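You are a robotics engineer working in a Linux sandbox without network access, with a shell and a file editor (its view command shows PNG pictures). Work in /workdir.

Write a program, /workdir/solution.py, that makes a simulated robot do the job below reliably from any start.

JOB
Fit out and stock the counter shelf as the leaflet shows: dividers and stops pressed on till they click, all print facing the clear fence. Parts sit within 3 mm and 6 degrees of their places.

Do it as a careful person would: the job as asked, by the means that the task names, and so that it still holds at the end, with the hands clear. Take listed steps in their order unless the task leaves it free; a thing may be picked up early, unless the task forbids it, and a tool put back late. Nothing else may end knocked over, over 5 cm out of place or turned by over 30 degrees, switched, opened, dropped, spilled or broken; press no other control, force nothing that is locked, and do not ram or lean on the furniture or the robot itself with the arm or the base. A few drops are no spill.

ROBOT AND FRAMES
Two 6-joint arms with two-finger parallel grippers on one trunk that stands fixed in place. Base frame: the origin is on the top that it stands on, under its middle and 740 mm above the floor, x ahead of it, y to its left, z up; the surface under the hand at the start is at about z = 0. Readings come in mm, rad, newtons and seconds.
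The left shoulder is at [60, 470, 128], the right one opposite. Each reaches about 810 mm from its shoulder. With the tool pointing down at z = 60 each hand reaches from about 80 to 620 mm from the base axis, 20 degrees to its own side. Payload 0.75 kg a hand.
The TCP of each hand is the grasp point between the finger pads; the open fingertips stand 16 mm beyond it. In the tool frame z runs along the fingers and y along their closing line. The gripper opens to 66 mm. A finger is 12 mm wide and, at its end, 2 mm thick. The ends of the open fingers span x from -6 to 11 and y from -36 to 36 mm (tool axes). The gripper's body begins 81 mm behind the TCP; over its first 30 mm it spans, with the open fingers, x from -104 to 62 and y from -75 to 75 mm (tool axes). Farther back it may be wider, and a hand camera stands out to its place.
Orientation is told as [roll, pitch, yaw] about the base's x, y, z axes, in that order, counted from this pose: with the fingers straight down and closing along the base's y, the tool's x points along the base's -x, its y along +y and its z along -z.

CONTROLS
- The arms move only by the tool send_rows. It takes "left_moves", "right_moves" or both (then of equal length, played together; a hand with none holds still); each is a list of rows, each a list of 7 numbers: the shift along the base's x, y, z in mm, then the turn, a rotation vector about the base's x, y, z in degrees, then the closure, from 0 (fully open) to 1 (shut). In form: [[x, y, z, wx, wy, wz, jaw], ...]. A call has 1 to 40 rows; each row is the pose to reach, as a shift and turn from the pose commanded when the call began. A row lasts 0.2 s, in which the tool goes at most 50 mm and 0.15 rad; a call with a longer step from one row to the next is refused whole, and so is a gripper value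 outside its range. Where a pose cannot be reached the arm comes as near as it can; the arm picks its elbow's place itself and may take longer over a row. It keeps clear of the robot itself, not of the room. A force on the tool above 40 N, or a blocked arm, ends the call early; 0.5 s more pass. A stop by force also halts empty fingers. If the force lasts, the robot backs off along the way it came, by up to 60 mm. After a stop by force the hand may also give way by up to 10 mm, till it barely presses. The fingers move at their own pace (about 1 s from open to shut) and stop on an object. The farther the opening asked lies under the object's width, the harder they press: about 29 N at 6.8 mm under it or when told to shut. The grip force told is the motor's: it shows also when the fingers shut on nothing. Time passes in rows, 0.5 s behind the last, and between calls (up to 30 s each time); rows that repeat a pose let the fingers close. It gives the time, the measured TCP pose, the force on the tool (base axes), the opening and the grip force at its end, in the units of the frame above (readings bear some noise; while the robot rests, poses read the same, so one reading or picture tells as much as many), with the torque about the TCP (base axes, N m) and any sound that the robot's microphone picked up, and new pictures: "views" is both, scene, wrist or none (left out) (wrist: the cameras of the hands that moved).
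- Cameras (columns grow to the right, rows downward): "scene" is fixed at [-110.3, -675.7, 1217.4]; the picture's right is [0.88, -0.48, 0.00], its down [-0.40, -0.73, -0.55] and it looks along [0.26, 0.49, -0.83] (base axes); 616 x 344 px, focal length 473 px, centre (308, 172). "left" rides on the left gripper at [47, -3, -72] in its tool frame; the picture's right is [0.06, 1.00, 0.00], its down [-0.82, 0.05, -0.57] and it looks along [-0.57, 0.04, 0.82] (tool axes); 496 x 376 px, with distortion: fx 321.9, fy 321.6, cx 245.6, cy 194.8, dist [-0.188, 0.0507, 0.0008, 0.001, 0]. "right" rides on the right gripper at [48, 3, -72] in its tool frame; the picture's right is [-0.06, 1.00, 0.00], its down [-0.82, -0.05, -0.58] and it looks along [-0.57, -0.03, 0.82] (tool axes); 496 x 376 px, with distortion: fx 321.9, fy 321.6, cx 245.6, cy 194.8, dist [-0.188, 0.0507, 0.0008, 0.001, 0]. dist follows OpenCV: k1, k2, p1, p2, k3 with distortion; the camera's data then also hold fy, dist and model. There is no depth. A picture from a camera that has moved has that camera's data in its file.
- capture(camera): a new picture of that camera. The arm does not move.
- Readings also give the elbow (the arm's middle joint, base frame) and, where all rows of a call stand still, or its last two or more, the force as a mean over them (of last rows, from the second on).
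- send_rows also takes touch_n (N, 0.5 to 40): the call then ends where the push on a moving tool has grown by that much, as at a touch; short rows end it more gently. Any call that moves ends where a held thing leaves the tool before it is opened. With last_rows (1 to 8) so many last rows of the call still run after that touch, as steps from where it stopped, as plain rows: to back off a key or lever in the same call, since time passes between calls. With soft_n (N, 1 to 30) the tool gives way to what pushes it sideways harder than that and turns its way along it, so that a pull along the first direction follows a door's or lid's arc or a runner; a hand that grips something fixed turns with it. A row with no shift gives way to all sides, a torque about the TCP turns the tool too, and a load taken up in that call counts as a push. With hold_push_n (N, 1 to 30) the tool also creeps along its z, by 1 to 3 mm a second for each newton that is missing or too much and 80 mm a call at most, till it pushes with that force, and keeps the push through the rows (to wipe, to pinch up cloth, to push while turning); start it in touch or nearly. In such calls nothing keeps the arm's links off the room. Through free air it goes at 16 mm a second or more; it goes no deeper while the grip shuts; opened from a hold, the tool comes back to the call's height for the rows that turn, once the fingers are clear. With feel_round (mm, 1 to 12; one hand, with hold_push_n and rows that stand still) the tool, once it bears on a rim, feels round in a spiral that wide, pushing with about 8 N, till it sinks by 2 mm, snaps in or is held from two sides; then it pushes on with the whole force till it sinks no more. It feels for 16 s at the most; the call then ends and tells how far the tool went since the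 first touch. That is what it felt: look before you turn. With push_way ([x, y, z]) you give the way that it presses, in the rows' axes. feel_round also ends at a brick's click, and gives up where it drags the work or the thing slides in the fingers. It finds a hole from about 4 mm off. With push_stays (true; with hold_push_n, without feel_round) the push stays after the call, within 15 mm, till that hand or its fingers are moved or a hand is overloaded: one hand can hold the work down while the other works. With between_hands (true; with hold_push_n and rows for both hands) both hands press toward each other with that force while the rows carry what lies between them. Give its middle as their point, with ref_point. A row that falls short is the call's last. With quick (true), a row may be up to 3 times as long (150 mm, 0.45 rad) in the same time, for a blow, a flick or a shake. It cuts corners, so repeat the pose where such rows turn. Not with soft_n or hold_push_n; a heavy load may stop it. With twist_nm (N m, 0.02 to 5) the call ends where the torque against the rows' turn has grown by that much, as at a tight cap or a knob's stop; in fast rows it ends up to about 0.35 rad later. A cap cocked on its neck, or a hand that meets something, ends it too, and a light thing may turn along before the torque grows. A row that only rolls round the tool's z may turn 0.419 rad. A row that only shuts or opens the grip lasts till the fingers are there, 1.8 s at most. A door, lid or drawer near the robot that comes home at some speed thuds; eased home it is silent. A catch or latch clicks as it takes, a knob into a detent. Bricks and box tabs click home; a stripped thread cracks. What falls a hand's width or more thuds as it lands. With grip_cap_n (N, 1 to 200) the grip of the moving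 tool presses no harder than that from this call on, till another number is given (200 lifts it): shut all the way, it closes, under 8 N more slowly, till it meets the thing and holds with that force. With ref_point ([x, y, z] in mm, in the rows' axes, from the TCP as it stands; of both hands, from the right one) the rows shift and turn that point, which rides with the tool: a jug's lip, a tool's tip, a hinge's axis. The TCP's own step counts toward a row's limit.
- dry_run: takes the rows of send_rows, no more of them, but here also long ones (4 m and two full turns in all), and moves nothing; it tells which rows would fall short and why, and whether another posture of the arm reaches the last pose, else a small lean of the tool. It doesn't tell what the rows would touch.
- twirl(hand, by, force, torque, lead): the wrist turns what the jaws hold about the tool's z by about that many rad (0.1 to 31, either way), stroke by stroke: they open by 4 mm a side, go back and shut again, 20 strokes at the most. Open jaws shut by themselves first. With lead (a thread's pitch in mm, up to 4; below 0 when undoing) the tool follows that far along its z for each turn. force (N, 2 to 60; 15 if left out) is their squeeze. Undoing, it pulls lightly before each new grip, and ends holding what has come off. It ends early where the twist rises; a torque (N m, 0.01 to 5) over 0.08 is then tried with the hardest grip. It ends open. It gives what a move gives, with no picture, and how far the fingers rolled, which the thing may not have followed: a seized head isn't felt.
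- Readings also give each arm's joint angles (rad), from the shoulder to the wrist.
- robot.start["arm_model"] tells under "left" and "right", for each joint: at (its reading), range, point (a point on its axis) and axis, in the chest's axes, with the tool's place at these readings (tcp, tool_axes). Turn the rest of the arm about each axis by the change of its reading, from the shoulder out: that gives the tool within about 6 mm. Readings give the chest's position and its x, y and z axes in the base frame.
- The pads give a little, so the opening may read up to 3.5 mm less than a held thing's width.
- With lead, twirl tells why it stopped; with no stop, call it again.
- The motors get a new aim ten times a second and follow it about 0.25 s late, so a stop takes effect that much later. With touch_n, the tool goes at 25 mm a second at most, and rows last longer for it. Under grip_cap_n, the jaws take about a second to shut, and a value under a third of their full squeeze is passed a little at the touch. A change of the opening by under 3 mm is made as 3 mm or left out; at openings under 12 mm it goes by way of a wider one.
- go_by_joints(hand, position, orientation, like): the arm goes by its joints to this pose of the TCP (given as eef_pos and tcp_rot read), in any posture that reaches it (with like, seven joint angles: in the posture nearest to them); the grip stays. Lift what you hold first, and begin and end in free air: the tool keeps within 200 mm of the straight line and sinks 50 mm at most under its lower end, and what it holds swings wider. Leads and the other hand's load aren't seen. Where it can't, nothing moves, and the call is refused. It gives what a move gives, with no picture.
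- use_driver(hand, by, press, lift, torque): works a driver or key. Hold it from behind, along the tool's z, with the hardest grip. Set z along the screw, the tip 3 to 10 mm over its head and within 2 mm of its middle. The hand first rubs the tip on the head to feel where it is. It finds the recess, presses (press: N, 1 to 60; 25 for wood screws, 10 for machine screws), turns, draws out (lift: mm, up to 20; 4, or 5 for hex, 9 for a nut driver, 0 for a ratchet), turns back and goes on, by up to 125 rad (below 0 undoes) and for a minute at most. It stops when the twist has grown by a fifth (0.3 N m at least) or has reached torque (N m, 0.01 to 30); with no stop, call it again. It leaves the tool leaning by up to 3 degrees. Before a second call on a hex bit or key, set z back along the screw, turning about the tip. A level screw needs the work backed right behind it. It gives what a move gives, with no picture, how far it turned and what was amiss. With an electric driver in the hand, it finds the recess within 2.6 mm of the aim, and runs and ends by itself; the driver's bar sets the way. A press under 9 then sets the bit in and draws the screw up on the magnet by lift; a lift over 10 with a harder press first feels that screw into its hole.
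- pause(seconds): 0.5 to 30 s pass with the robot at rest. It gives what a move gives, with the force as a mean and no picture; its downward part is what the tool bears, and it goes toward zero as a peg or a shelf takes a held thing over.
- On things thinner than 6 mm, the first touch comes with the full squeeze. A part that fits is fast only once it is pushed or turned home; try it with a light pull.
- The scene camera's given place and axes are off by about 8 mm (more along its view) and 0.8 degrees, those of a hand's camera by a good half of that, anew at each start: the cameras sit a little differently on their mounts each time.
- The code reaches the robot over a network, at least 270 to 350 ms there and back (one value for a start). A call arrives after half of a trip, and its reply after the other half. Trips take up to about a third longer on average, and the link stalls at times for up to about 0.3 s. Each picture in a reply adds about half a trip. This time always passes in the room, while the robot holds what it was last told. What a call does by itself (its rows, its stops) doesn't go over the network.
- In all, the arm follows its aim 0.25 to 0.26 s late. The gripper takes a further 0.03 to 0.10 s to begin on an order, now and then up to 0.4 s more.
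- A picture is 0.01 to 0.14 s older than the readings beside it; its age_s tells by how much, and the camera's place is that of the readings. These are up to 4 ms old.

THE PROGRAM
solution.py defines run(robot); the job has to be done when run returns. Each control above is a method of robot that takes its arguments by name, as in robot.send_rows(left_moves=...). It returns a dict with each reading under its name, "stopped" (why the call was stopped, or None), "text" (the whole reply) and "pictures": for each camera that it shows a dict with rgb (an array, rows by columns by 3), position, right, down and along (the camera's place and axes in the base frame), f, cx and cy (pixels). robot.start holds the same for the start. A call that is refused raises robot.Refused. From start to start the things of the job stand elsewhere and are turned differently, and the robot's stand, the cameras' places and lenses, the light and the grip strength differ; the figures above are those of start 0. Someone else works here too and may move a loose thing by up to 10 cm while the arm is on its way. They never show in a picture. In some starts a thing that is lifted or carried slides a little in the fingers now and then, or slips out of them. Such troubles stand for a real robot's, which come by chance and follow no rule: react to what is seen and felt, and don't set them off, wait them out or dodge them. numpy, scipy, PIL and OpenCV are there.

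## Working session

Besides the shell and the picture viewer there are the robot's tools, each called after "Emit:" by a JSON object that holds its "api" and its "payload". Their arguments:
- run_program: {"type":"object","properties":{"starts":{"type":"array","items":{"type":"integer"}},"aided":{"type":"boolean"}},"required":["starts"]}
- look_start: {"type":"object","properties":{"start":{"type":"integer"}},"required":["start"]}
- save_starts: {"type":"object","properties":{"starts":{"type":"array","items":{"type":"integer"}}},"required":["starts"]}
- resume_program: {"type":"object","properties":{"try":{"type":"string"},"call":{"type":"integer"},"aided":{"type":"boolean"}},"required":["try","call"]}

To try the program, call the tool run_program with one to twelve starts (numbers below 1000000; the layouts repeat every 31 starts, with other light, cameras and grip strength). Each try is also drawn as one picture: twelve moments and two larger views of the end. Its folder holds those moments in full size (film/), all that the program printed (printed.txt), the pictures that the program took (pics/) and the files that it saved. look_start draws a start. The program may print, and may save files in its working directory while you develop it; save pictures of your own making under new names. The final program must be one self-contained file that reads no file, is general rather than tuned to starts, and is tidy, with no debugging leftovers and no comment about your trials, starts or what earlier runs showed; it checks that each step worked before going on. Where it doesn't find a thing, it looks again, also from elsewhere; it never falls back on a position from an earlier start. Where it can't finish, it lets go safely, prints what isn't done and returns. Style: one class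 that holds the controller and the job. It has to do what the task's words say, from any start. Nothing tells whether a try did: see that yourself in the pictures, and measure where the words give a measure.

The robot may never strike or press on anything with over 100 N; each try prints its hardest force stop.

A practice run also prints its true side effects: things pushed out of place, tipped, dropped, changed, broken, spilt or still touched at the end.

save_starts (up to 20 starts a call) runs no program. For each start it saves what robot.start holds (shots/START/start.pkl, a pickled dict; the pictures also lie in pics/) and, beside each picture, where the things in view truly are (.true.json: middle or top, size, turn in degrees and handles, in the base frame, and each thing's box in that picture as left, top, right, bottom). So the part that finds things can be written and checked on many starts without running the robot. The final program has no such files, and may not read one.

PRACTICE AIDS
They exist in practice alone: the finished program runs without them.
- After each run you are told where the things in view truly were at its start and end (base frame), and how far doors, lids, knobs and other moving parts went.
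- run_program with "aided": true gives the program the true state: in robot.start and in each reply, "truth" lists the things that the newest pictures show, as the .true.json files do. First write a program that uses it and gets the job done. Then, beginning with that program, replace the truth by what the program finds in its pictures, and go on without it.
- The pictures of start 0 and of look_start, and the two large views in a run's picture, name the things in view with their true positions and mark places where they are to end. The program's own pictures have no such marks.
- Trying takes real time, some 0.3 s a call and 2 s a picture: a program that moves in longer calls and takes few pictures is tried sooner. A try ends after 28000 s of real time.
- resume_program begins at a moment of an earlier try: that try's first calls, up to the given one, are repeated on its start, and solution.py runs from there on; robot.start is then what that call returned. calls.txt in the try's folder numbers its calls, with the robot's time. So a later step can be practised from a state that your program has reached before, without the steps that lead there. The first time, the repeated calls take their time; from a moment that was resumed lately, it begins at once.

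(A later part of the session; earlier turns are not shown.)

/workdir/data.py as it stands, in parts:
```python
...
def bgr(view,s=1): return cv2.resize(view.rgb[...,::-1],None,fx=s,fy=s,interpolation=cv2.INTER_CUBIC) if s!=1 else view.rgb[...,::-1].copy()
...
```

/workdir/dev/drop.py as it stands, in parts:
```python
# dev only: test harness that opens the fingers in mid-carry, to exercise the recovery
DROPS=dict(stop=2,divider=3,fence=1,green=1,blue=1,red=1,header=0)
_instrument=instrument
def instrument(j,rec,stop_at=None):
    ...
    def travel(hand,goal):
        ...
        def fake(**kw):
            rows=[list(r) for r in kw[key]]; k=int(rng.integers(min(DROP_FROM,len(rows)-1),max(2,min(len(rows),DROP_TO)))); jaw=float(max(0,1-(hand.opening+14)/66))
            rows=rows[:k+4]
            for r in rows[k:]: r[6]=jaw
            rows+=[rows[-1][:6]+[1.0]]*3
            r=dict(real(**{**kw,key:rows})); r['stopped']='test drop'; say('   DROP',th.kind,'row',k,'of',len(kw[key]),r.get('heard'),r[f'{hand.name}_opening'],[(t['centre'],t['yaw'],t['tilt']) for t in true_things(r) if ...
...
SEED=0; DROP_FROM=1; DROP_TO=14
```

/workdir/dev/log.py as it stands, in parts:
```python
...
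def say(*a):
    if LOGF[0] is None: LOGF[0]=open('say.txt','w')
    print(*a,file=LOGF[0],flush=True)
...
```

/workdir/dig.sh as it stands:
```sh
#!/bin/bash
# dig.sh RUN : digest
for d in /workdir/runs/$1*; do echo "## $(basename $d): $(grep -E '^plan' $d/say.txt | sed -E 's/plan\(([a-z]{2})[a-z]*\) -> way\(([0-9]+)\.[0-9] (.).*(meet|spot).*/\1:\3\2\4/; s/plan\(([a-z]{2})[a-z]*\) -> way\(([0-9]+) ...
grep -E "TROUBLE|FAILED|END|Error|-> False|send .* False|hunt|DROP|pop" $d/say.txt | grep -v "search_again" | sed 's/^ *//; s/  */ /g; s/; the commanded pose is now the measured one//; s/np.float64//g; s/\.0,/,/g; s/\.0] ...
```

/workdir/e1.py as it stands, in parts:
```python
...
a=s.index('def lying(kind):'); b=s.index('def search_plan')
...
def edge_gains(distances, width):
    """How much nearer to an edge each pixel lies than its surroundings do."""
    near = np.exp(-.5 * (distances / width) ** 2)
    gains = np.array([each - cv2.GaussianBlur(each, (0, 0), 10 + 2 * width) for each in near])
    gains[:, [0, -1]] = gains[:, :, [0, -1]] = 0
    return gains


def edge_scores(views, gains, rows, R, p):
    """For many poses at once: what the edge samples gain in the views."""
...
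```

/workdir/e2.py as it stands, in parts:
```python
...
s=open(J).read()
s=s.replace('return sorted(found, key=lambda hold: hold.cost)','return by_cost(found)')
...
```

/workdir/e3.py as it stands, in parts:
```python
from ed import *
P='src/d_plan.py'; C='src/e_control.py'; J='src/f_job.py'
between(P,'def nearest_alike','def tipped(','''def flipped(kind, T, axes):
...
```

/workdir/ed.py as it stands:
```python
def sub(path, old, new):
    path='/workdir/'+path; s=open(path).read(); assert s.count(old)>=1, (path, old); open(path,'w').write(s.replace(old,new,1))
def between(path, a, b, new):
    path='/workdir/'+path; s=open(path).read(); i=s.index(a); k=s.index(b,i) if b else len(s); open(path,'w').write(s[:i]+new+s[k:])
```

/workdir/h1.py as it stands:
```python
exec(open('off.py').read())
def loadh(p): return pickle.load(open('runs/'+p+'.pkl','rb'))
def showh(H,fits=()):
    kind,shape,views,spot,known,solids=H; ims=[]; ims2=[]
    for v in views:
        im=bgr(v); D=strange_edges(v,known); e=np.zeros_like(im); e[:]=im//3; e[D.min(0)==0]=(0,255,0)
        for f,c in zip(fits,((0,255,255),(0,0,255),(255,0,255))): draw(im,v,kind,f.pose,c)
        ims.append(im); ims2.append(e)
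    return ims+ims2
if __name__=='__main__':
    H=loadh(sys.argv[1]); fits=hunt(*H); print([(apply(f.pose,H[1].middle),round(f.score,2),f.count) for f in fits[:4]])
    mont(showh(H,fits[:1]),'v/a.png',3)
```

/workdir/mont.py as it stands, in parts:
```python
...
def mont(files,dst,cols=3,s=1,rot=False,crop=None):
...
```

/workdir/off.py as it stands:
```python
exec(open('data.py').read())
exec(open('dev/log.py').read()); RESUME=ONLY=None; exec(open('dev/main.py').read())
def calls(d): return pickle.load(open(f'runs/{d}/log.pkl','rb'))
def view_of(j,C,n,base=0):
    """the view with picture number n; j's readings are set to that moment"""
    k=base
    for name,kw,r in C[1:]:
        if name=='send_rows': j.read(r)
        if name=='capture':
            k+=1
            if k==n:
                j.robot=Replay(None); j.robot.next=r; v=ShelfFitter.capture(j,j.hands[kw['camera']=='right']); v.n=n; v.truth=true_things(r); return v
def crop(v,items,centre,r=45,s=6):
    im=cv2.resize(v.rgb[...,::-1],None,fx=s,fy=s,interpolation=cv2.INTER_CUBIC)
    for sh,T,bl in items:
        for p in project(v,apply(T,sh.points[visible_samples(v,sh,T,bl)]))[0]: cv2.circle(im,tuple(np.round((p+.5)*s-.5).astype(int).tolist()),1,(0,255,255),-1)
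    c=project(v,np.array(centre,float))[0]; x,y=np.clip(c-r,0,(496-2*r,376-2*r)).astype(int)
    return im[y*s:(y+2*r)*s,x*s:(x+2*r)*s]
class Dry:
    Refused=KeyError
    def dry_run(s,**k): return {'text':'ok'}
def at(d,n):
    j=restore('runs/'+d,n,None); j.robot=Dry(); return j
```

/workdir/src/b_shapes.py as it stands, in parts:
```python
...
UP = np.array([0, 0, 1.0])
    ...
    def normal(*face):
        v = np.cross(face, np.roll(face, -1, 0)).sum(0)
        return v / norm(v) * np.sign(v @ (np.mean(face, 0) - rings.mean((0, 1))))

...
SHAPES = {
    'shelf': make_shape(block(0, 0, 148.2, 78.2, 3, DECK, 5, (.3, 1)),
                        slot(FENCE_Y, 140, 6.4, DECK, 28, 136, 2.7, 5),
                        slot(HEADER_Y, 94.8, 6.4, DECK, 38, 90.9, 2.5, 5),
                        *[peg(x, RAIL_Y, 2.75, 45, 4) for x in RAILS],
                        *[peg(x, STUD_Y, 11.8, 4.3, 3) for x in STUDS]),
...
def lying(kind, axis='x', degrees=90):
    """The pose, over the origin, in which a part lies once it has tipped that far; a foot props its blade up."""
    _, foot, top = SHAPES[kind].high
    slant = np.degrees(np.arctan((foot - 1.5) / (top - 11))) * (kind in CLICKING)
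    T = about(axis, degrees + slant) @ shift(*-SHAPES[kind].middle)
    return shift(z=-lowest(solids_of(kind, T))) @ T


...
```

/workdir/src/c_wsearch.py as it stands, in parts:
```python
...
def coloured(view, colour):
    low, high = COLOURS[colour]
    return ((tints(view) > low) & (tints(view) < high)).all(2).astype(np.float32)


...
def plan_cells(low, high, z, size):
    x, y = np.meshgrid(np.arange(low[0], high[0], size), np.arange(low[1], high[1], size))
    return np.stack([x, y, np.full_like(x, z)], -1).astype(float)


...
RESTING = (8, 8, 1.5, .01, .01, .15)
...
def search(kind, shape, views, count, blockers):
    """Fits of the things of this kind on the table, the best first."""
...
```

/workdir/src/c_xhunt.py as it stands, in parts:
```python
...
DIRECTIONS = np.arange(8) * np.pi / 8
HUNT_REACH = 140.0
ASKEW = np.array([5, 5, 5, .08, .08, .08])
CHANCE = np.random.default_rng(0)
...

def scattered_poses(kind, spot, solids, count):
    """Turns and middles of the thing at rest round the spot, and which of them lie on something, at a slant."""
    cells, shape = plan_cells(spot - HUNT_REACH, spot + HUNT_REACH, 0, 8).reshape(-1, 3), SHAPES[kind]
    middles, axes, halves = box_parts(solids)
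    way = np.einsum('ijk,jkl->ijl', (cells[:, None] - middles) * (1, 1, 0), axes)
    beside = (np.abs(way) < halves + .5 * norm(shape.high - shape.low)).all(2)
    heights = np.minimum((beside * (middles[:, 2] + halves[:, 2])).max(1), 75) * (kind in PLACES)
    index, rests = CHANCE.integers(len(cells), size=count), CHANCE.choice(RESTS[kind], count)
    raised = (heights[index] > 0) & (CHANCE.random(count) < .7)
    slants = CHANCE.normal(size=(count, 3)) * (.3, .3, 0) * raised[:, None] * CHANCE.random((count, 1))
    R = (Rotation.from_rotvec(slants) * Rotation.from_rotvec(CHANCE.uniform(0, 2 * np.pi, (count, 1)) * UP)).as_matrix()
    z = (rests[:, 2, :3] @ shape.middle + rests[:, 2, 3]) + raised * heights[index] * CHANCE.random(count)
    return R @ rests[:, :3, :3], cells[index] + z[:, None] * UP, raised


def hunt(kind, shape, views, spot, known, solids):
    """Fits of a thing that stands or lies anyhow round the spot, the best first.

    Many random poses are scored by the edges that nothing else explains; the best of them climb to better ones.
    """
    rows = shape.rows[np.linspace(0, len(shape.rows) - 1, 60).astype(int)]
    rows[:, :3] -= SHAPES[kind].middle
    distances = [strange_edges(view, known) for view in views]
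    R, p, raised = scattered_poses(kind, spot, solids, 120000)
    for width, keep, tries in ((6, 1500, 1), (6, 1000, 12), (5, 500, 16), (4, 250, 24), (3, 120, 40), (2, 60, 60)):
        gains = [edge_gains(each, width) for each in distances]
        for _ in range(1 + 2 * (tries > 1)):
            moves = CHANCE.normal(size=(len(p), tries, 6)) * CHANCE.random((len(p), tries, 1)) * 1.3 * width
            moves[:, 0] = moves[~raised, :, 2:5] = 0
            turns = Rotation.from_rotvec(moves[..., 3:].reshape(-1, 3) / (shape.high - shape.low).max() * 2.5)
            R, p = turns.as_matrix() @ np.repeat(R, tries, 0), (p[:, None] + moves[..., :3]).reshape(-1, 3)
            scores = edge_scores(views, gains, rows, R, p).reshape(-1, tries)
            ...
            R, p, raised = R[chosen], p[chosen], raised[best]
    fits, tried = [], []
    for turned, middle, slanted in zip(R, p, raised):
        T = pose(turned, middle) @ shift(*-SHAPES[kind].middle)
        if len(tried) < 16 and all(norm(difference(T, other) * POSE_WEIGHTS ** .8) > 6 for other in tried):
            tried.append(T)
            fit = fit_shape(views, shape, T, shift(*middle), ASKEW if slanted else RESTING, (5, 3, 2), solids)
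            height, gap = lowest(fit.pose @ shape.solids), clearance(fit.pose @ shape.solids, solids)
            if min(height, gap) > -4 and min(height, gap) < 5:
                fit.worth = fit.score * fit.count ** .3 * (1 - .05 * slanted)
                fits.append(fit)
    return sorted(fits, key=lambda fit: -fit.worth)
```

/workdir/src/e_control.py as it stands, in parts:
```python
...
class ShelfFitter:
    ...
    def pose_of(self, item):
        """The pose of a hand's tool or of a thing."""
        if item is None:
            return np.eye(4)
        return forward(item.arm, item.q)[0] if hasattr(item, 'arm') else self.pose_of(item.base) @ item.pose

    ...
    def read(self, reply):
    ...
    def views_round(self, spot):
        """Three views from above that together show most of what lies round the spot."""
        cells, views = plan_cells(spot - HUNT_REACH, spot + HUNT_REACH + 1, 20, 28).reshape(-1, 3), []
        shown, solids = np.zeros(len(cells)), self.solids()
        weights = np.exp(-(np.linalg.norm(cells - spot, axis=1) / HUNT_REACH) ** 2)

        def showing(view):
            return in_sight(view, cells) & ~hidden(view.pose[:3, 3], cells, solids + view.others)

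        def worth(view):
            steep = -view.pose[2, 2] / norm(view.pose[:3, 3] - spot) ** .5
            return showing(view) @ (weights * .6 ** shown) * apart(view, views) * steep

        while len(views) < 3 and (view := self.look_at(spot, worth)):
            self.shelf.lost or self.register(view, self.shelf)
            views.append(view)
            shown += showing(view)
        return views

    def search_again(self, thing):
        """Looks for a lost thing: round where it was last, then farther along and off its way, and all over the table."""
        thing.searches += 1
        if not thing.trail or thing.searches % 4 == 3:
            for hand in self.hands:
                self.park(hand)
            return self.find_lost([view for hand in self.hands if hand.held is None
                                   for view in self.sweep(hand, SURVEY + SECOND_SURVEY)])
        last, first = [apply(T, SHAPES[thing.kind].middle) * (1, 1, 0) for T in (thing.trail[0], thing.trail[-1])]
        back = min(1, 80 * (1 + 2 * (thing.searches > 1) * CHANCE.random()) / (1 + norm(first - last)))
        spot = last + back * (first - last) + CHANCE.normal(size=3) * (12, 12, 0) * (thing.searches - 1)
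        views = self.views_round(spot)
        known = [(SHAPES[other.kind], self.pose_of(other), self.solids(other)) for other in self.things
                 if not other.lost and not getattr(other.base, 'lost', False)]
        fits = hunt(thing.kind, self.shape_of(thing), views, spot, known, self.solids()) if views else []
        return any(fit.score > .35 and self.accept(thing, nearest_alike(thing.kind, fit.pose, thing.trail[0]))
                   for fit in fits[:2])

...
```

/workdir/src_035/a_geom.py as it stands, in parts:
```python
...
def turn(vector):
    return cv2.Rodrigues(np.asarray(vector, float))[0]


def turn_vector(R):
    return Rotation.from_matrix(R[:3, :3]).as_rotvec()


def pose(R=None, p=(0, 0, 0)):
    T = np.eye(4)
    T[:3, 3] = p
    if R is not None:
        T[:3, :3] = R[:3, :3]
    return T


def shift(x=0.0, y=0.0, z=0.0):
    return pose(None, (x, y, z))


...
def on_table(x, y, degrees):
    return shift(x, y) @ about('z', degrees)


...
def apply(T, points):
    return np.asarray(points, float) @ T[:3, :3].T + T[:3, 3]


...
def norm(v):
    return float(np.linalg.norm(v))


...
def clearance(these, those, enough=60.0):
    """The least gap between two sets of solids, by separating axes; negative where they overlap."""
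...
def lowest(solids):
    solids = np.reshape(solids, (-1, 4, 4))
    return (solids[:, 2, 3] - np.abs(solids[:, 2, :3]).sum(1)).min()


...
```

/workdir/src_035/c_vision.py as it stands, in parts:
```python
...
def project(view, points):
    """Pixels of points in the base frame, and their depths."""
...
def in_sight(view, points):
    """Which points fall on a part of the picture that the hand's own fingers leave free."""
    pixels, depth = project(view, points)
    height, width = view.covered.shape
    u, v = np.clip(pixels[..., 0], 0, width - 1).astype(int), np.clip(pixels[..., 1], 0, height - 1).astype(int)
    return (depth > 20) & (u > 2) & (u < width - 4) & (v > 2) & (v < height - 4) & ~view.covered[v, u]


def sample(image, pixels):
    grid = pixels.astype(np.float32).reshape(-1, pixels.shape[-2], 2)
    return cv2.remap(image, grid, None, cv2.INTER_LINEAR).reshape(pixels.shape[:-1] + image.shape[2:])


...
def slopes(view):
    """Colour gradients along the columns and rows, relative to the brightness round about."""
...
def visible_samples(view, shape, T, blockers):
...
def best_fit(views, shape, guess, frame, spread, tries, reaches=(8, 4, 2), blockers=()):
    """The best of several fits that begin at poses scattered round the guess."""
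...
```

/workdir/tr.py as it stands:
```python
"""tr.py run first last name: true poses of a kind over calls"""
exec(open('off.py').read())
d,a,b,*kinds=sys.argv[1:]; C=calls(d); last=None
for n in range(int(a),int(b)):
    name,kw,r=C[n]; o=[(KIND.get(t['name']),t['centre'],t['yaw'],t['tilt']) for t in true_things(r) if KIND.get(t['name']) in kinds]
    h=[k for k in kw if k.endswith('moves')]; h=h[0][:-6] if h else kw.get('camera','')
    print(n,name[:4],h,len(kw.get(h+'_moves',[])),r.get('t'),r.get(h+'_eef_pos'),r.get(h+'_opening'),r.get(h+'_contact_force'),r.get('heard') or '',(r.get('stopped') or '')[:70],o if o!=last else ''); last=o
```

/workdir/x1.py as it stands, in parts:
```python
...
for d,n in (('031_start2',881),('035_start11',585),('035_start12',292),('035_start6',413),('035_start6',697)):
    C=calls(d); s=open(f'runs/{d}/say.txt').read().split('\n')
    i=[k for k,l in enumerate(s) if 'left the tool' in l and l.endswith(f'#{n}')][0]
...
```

View /workdir/v/a.png

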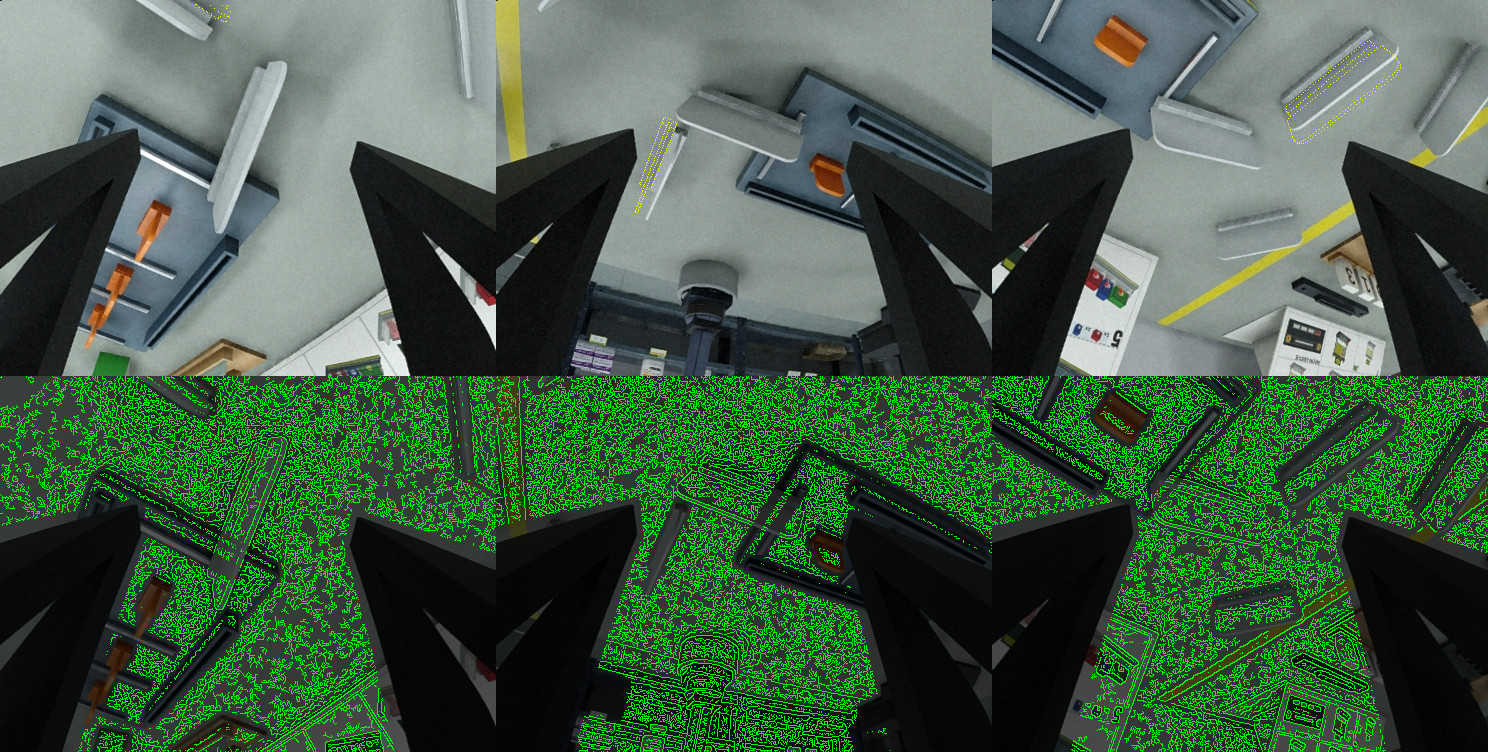

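```bash
cd /workdir && cat > e5.py <<'E'
from ed import *
H='src/c_xhunt.py'
between(H,'def strange_edges','def edge_gains','''def line_strength(view, way):
    """How strong an edge runs this way through each pixel, and where that is stronger than on both sides."""
    along = np.array([np.cos(way), np.sin(way)])
    x, y = np.meshgrid(*[np.arange(-7, 8)] * 2)
    kernel = np.exp(-.5 * ((x * along[0] + y * along[1]) / 3.5) ** 2 - .5 * ((y * along[0] - x * along[1]) / .6) ** 2)
    du, dv = slopes(view)
    size = np.sqrt((cv2.filter2D(np.float32(dv * along[0] - du * along[1]), -1, kernel / kernel.sum()) ** 2).mean(2))
    beside = [np.roll(size, (round(side * along[0]), round(-side * along[1])), (0, 1)) for side in (1.2, -1.2)]
    return size, size >= np.maximum(*beside)


def strange_edges(view, known):
    """For each direction, each pixel's distance from an edge that runs that way and is none of a known thing."""
    explained = np.uint8(view.covered)
    for shape, T, blockers in known:
        index = visible_samples(view, shape, T, blockers)
        ends = [project(view, apply(T, shape.points[index] + s * shape.tangents[index]))[0] for s in (-3, 3)]
        cv2.polylines(explained, list(np.int32(np.round(np.stack(ends, 1)))), False, 1, 4)
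    sizes, ridges = map(np.array, zip(*[line_strength(view, way) for way in DIRECTIONS]))
    least = np.maximum(.8 * sizes.max(0), max(.007, 4 * np.median(sizes[:, explained == 0])))
    return np.array([cv2.distanceTransform(np.uint8(~edges), cv2.DIST_L2, 3)
                     for edges in ridges & (sizes > least) & (explained == 0)])


''')
E
python3 e5.py; python3 h1.py 036_start7/hunt147
```

```text
[(array([330.8,  84.4,  41.2]), np.float64(0.82), 678), (array([330.8,  84.4,  41.2]), np.float64(0.82), 678), (array([330.8,  84.4,  41.2]), np.float64(0.82), 678), (array([330.8,  84.4,  41.2]), np.float64(0.82), 677)]
```

View /workdir/v/a.png

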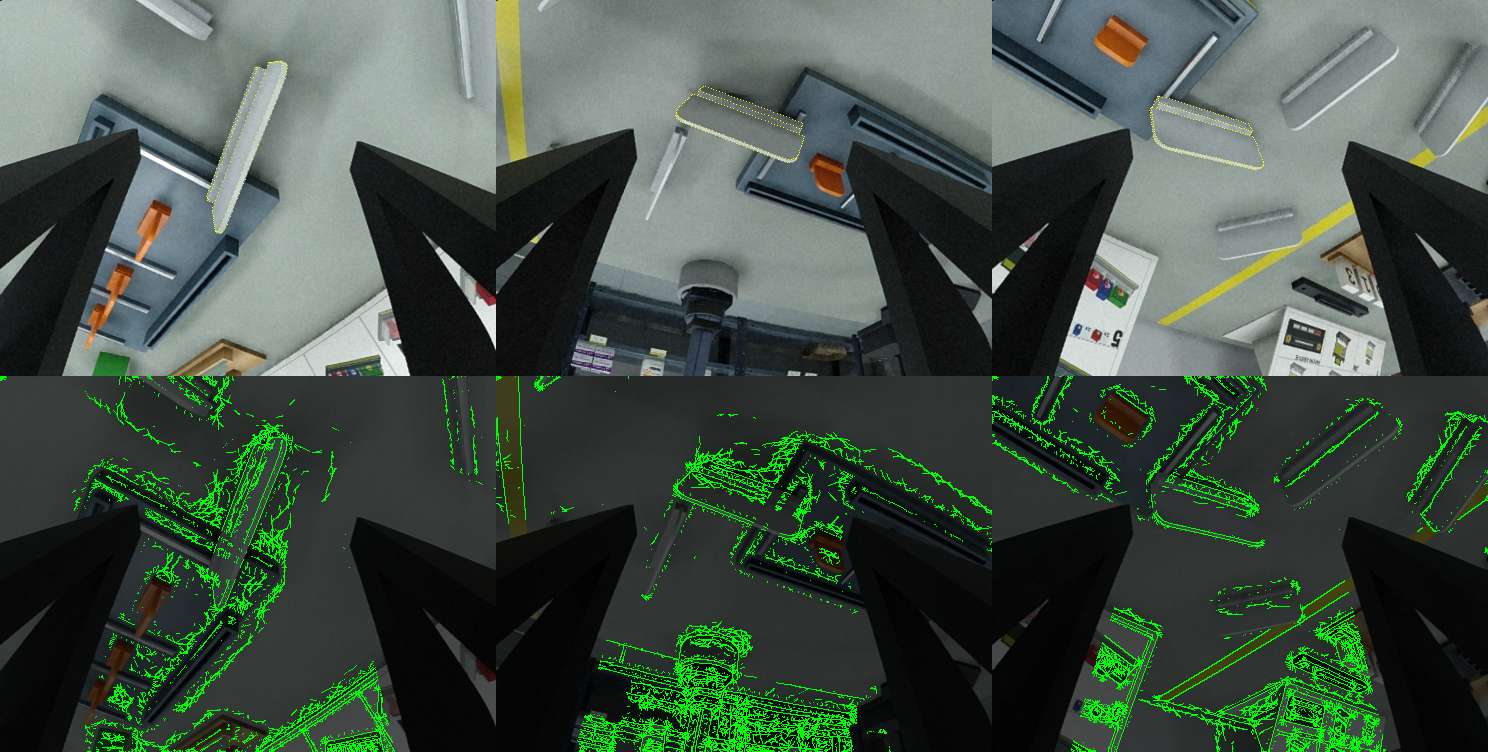

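```bash
cd /workdir && cat > e5.py <<'E'
from ed import *
H='src/c_xhunt.py'
between(H,"    size = np.sqrt((cv2.filter2D","def strange_edges",'''    rise = np.float32(dv * along[0] - du * along[1])
    size = np.sqrt((cv2.filter2D(rise - cv2.GaussianBlur(rise, (0, 0), 3), -1, kernel / kernel.sum()) ** 2).mean(2))
    plain = (cv2.filter2D(rise, -1, kernel) ** 2).mean(2)
    beside = [np.roll(plain, (round(side * along[0]), round(-side * along[1])), (0, 1)) for side in (1.2, -1.2)]
    return size, (plain >= np.maximum(*beside)) & (plain > (.8 * size * kernel.sum()) ** 2)


''')
sub(H,'"""How strong an edge runs this way through each pixel, and where that is stronger than on both sides."""','"""How sharp an edge runs this way through each pixel, and which pixels lie on an edge\'s crest."""')
sub(H,"max(.007, 4 *","max(.006, 4 *")
E
python3 e5.py; cat > h2.py <<'E'
exec(open('h1.py').read().split("if __name__")[0])
import re
for d in sys.argv[1:]:
  d,*only=d.split(':')
  for l in open(f'runs/{d}/say.txt'):
    m=re.search(r'hunt (hunt\d+).pkl (\w+) .* TRUE (.*)',l)
    if m and (not only or m[1][4:] in only):
        H=loadh(d+'/'+m[1]); t=time.time(); fits=hunt(*H)
        print(m[1],m[2],H[3][:2].round(),f'{time.time()-t:.0f}s',[(apply(f.pose,SHAPES[m[2]].middle).round().astype(int).tolist(),int(np.degrees(np.arccos(min(1,f.pose[2,2])))),float(round(f.score,2)),f.count) for f in fits[:1]],'TRUE',m[3].replace('.0',''),flush=True)
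E
python3 h2.py 036_start7 | cut -c1-200; python3 h1.py 036_start7/hunt147 >/dev/null
```

```text
hunt51 stop [377.  37.] 10s [([342, 14, 28], 103, 0.78, 440)] TRUE [([340, 11, 27], 105), ([468, -32, 6], 101)]
hunt60 stop [340.  13.] 9s [] TRUE [([309, 159, 6], 101), ([468, -32, 6], 101)]
hunt81 stop [351.  -6.] 9s [([292, 124, 17], 153, 0.23, 213)] TRUE [([311, -188, 39], 0), ([309, 159, 6], 101), ([311, -110, 39], 0)]
hunt141 divider [368. 107.] 10s [([325, 90, 39], 13, 0.73, 698)] TRUE [([327, 87, 37], 13), ([226, 129, 28], 0), ([415, 224, 28], 0)]
hunt147 divider [327.  90.] 9s [([331, 84, 41], 16, 0.82, 678)] TRUE [([332, 82, 40], 16), ([226, 129, 28], 0), ([415, 224, 28], 0)]
hunt152 divider [302.  93.] 9s [([331, 84, 41], 16, 0.79, 678)] TRUE [([332, 82, 40], 16), ([207, 43, 28], 0), ([415, 224, 28], 0), ([152, 237, 28], 0)]
hunt155 divider [207.  71.] 9s [([205, 44, 27], 0, 0.82, 738)] TRUE [([332, 82, 40], 16), ([207, 43, 28], 0), ([152, 237, 28], 0)]
hunt223 divider [337.  59.] 11s [([331, 86, 40], 16, 0.79, 685)] TRUE [([332, 82, 40], 16), ([310, -76, 46], 0), ([310, -144, 46], 0)]
hunt226 divider [267. 123.] 10s [([331, 86, 40], 16, 0.68, 532)] TRUE [([332, 82, 40], 16), ([310, -76, 46], 0)]
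hunt229 divider [250. 113.] 9s [([331, 86, 41], 16, 0.78, 508)] TRUE [([332, 82, 40], 16), ([310, -76, 46], 0)]
hunt278 divider [234. 144.] 8s [([331, 86, 41], 16, 0.74, 342)] TRUE [([332, 82, 40], 16)]
hunt281 divider [341. -54.] 8s [([331, 86, 39], 18, 0.67, 383)] TRUE [([332, 82, 40], 16), ([310, -233, 46], 0), ([310, -76, 46], 0), ([310, -144, 46], 0)]
hunt284 divider [352. 113.] 8s [([331, 86, 41], 16, 0.77, 705)] TRUE [([332, 82, 40], 16), ([310, -76, 46], 0)]
hunt333 divider [127. 137.] 7s [] TRUE []
hunt336 divider [368.  -2.] 8s [([331, 86, 40], 16, 0.69, 462)] TRUE [([332, 82, 40], 16), ([310, -76, 46], 0), ([310, -144, 46], 0)]
hunt339 divider [220. 172.] 8s [([331, 86, 41], 16, 0.78, 304)] TRUE [([332, 82, 40], 16)]
```

View /workdir/v/a.png

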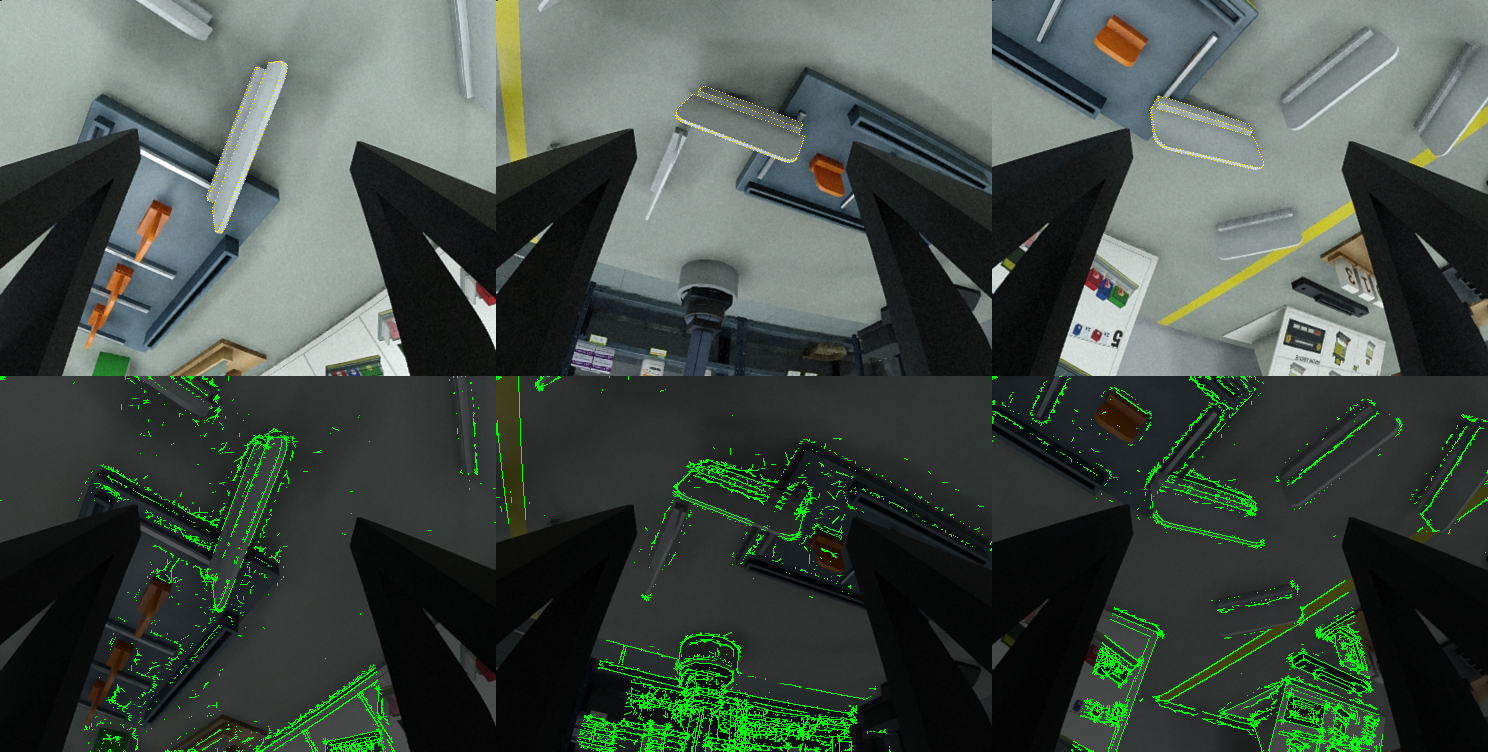

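```bash
cd /workdir && cat > e6.py <<'E'
from ed import *
sub('src/c_xhunt.py','HUNT_REACH = 140.0','HUNT_REACH = 170.0')
sub('src/c_xhunt.py','solids, 120000)','solids, 160000)')
C='src/e_control.py'
sub(C,"back = min(1, 80 * (1 + 2 * (thing.searches > 1) * CHANCE.random()) / (1 + norm(first - last)))","back = min(1, 50 / (1 + norm(first - last))) if thing.searches == 1 else CHANCE.random()")
sub(C,"CHANCE.normal(size=3) * (12, 12, 0) * (thing.searches - 1)","CHANCE.normal(size=3) * (40, 40, 0) * (thing.searches - 1) ** .5")
sub(C,"plan_cells(spot - HUNT_REACH, spot + HUNT_REACH + 1, 20, 28)","plan_cells(spot - HUNT_REACH, spot + HUNT_REACH + 1, 20, 34)")
D='dev/drop.py'
sub(D,"            rows=rows[:k+4]\n","""            if th.kind in TIPPED:
                ax=j.pose_of(hand)[:3,0]*(1,1,0); ax=ax/norm(ax)*rng.choice([-1,1]); r0=rows[k]; R0=turn(np.radians(r0[3:6]))
                rows=rows[:k+1]+[[*r0[:3],*map(float,np.degrees(turn_vector(turn(R0@ax*np.radians(a))@R0))),1.0] for a in (7,14,21,28,35,35,35,35,35,35,35)]; k+=8
            rows=rows[:k+4]
""")
sub(D,"SEED=0;","TIPPED=('divider','blue'); SEED=1;")
sub(D,"DROPS=dict(stop=2,divider=3,fence=1,green=1,blue=1,red=1,header=0)","DROPS=dict(stop=0,divider=1,fence=1,green=1,blue=1,red=1,header=0)")
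E
python3 e6.py; ./mk.sh "('035_start7',418)" None dev/drop.py
```

```text
2360 lines
```

Emit:
{"api": "resume_program", "payload": {"try": "035_start7", "call": 418, "aided": true}}

```text
start 7: the program ran to its end; ended at 1165 s after 109 calls; force stops 0; side effects: none; picture: runs/037_start7/film.png
truly, at the start (base frame, mm): counter shelf middle [310.0, -100.0, 19.0], turned -90.0 degrees; front fence middle [465.0, -324.0, 25.0], turned -95.0 degrees; header board middle [513.0, -328.0, 76.0], turned -95.0 degrees; dish bar pack middle [375.0, -359.0, 34.0], turned -73.0 degrees; freshener pack middle [178.0, -310.0, 45.0], turned 70.0 degrees; rose soap pack middle [262.0, -442.0, 38.0], turned -105.0 degrees; lane divider middle [368.0, 105.0, 28.0], turned -95.0 degrees; lane divider middle [227.0, 128.0, 28.0], turned -94.0 degrees; lane divider middle [415.0, 224.0, 28.0], turned -123.0 degrees; lane divider middle [152.0, 237.0, 28.0], turned -62.0 degrees; back stop middle [251.0, 352.0, 6.0], turned 130.0 degrees; back stop middle [500.0, 107.0, 6.0], turned -54.0 degrees; back stop middle [468.0, -32.0, 6.0], turned -163.0 degrees; panel holder middle [489.0, -326.0, 13.0], turned -95.0 degrees; counter shelf leaflet middle [659.0, -39.0, 133.0], turned -90.0 degrees; figure three tile middle [395.0, 393.0, 35.0], turned -90.0 degrees
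truly, at the end (base frame, mm): counter shelf middle [310.0, -100.0, 19.0], turned -90.0 degrees; front fence middle [104.0, -109.0, 2.0], turned -116.0 degrees; header board middle [514.0, -328.0, 76.0], turned -95.0 degrees; dish bar pack middle [375.0, -359.0, 34.0], turned -73.0 degrees; freshener pack middle [178.0, -310.0, 45.0], turned 70.0 degrees; rose soap pack middle [262.0, -442.0, 38.0], turned -105.0 degrees; lane divider middle [310.0, -233.0, 46.0], turned 90.0 degrees; lane divider middle [310.0, -144.0, 46.0], turned 90.0 degrees; lane divider middle [310.0, 33.0, 46.0], turned 90.0 degrees; lane divider middle [310.0, -76.0, 46.0], turned 90.0 degrees; back stop middle [311.0, -110.0, 39.0], turned -90.0 degrees; back stop middle [311.0, -189.0, 39.0], turned -90.0 degrees; back stop middle [310.0, -21.0, 39.0], turned -90.0 degrees; rupee tile middle [325.0, 513.0, 35.0], turned -90.0 degrees; figure five tile middle [325.0, 465.0, 35.0], turned -90.0 degrees; figure nine tile middle [395.0, 489.0, 35.0], turned -90.0 degrees
Trouble: the left hand has not got through.
Trouble: the right hand has not got through.
Trouble: a fence was not found.
Trouble: there is no way to bring the fence to its place.
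Trouble: there is no way to bring the fence to its place.
Trouble: there is no way to bring the fence to its place.
Trouble: there is no way to bring the fence to its place.
Trouble: there is no way to bring the fence to its place.
Trouble: there is no way to bring the fence to its place.
Trouble: there is no way to bring the fence to its place.
Trouble: there is no way to bring the fence to its place.
Trouble: there is no way to bring the fence to its place.
Trouble: there is no way to bring the fence to its place.
Not done: 1 x fence, 1 x green, 1 x blue, 1 x red, 1 x header.
```

```bash
cd /workdir; ./dig.sh 037 60 220
```

```text
## 037_start7: di:l0 di:l8H fe:r10 
DROP divider row 18 of 25 None 0.0 [([310, -233, 46], 90, 0), ([310, -144, 46], 90, 0), ([472, 109, 5], -11, 97), ([310, -76, 46], 90, 0)]
send left False test drop None [ 1.9 -3.8 -0.9] #429
TROUBLE the left hand has not got through
register(view96 shelf) -> False 0.00/0
hunt hunt96.pkl divider [407.3 176.7 0. ] 10s [([470, 114, 6], 98, (0.59), 554)] TRUE [([472, 109, 5], 97)]
DROP fence row 9 of 12 None 0.0 [([104, -109, 2], -116, 90)]
send right False test drop None [-0.7 0. 0.4] #505
TROUBLE the right hand has not got through
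hunt hunt111.pkl fence [ 282.4 -135.1 0. ] 10s [] TRUE [([104, -109, 2], 90)]
TROUBLE a fence was not found
hunt hunt115.pkl fence [ 393.2 -255.9 0. ] 11s [([461, -318, 23], 6, (0.77), 375), ([457, -371, 23], 8, (0.64), 372)] TRUE []
TROUBLE there is no way to bring the fence to its place
END {'fence': 1, 'green': 1, 'blue': 1, 'red': 1, 'header': 1} 110 118 1164.5
```

```bash
cd /workdir && cat > x4.py <<'E'
exec(open('h1.py').read().split("if __name__")[0])
A=loadh('037_start7/hunt111'); B=loadh('037_start7/hunt115'); fits=hunt(*B)
mont([bgr(v) for v in A[2]]+showh(B,fits[:1])[:3],'v/a.png',3)
E
python3 x4.py; python3 tr.py 037_start7 84 90 fence | cut -c1-200
```

```text
84 send right 2 1035.6 [464.1, -417.2, 52.6] 2.9 [-4.4, -1.0, 1.9]   [('fence', [466.0, -324.0, 25.0], -95.0, 1)]
85 send right 2 1036.9 [464.1, -417.1, 52.6] 2.9 [-3.5, -0.4, 2.3]   
86 send right 7 1039.2 [463.2, -417.7, 91.6] 2.8 [0.3, -0.5, -3.0]   [('fence', [467.0, -325.0, 64.0], -95.0, 1)]
87 send right 12 1043.8 [245.1, -195.2, 103.4] 0.0 [-0.7, 0.0, 0.4]  test drop [('fence', [104.0, -109.0, 2.0], -116.0, 90)]
88 send right 1 1044.9 [245.0, -195.2, 103.3] 0.0 [-0.7, 0.3, 0.8]   
89 send right 5 1046.8 [242.5, -197.0, 138.8] 0.0 [-0.4, -0.4, -2.3]   
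```

View /workdir/v/a.png

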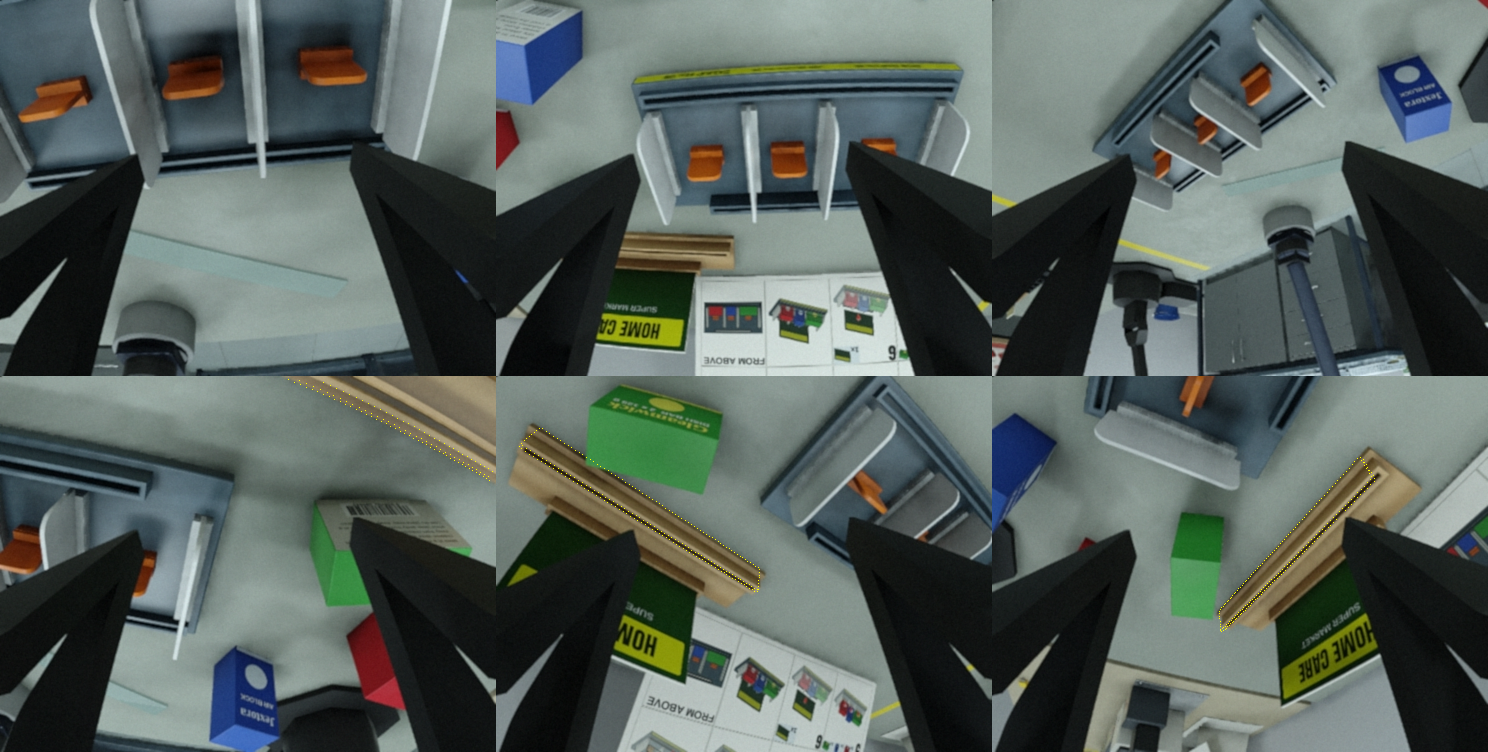

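```bash
cd /workdir && cat > e7.py <<'E'
from ed import *
H='src/c_xhunt.py'; C='src/e_control.py'
sub(H,'HUNT_REACH = 170.0','STRAY = 110.0')
sub(H,"cells, shape = plan_cells(spot - HUNT_REACH, spot + HUNT_REACH, 0, 8).reshape(-1, 3), SHAPES[kind]","(cells, odds), shape = cells_round(spot, 8), SHAPES[kind]")
sub(H,"CHANCE.integers(len(cells), size=count)","CHANCE.choice(len(cells), count, p=odds)")
sub(H,"def scattered_poses",'''def cells_round(spot, size):
    """Places on the table round the spot, and the odds that a thing has strayed to each."""
    cells = plan_cells(spot - 2.5 * STRAY, spot + 2.5 * STRAY + 1, 0, size).reshape(-1, 3)
    odds = np.exp(-.5 * (np.linalg.norm(cells - spot, axis=1) / STRAY) ** 2)
    return cells, odds / odds.sum()


def shows_wood(views, kind, T):
    """Whether the holder's colour fills most of the place that a part at this pose would cover."""
    points = apply(T, CHANCE.uniform(SHAPES[kind].low, SHAPES[kind].high, (80, 3)))
    shown = [sample(wooden(view), project(view, points)[0])[in_sight(view, points)] for view in views]
    return np.concatenate(shown + [[0]]).mean() > .65


def scattered_poses''')
sub(H,"def strange_edges(view, known):",'''def wooden(view):
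    return cv2.morphologyEx(coloured(view, 'holder'), cv2.MORPH_CLOSE, np.ones((5, 5)))


def strange_edges(view, known):''')
sub(H,"explained = np.uint8(view.covered)","explained = np.uint8(view.covered | (cv2.erode(wooden(view), np.ones((5, 5))) > 0))")
sub(H,"if min(height, gap) > -4 and min(height, gap) < 5:","if -4 < min(height, gap) < 5 and (kind == 'holder' or not shows_wood(views, kind, fit.pose)):")
between(C,"        cells, views = plan_cells(spot - HUNT_REACH","        def showing","""        (cells, odds), views = cells_round(spot, 36), []
        cells, shown, solids = cells + 15 * UP, np.zeros(len(cells)), self.solids()

""")
sub(C,"(weights * .6 ** shown)","(odds * .6 ** shown)")
sub(C,"min(1, 50 / (1","min(1, 30 / (1")
E
python3 e7.py; python3 h2.py 037_start7 036_start7:51:60:81:147:281 | cut -c1-200
```

```text
hunt96 divider [407. 177.] 10s [([470, 114, 6], 98, 0.59, 554)] TRUE [([472, 109, 5], 97)]
hunt111 fence [ 282. -135.] 11s [] TRUE [([104, -109, 2], 90)]
hunt115 fence [ 393. -256.] 11s [] TRUE []
hunt51 stop [377.  37.] 11s [([342, 14, 28], 103, 0.78, 440)] TRUE [([340, 11, 27], 105), ([468, -32, 6], 101)]
hunt60 stop [340.  13.] 11s [([308, 163, 6], 101, 0.59, 163)] TRUE [([309, 159, 6], 101), ([468, -32, 6], 101)]
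hunt81 stop [351.  -6.] 11s [] TRUE [([311, -188, 39], 0), ([309, 159, 6], 101), ([311, -110, 39], 0)]
hunt147 divider [327.  90.] 11s [([331, 84, 41], 16, 0.82, 678)] TRUE [([332, 82, 40], 16), ([226, 129, 28], 0), ([415, 224, 28], 0)]
hunt281 divider [341. -54.] 10s [([331, 86, 40], 17, 0.67, 383)] TRUE [([332, 82, 40], 16), ([310, -233, 46], 0), ([310, -76, 46], 0), ([310, -144, 46], 0)]
```

```bash
cd /workdir && cat > x4.py <<'E'
exec(open('h1.py').read().split("if __name__")[0])
H=loadh('037_start7/hunt111'); kind,shape,views,spot,known,solids=H
T=on_table(104,-107,-116)@lying('fence')
f=best_fit(views,shape,T,shift(104,-107,2),RESTING,10,(7,4,2),solids); print(f.score,f.count,apply(f.pose,shape.middle),lowest(f.pose@shape.solids),clearance(f.pose@shape.solids,solids))
rows = shape.rows[np.linspace(0, len(shape.rows) - 1, 60).astype(int)]; rows[:, :3] -= SHAPES[kind].middle
D=[strange_edges(v,known) for v in views]
R,p,r=scattered_poses(kind,spot,solids,60000)
for w in (6,4,2):
    g=[edge_gains(d,w) for d in D]; s=edge_scores(views,g,rows,R,p); k=np.argsort(-s)[:3]
    print(w,edge_scores(views,g,rows,f.pose[None,:3,:3],apply(f.pose,shape.middle)[None]),s[k],p[k].round().tolist(),np.sort(s)[-500])
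mont(showh(H,[f]),'v/a.png',3)
E
python3 x4.py
```

```text
0.678256966584271 344 [ 103.7 -109.4    3.5] 0.7772519261475117 53.068034280242216
6 [27.5] [26.8 23.6 22.8] [[135.0, -114.0, 31.0], [183.0, -42.0, 19.0], [151.0, -130.0, 18.0]] 9.462646827101707
4 [29.9] [27.  23.7 21.6] [[135.0, -114.0, 31.0], [135.0, -66.0, 14.0], [183.0, -42.0, 19.0]] 8.076199173927307
2 [33.3] [24.9 22.5 20.4] [[135.0, -66.0, 14.0], [135.0, -114.0, 31.0], [151.0, -130.0, 17.0]] 5.945188001729548
```

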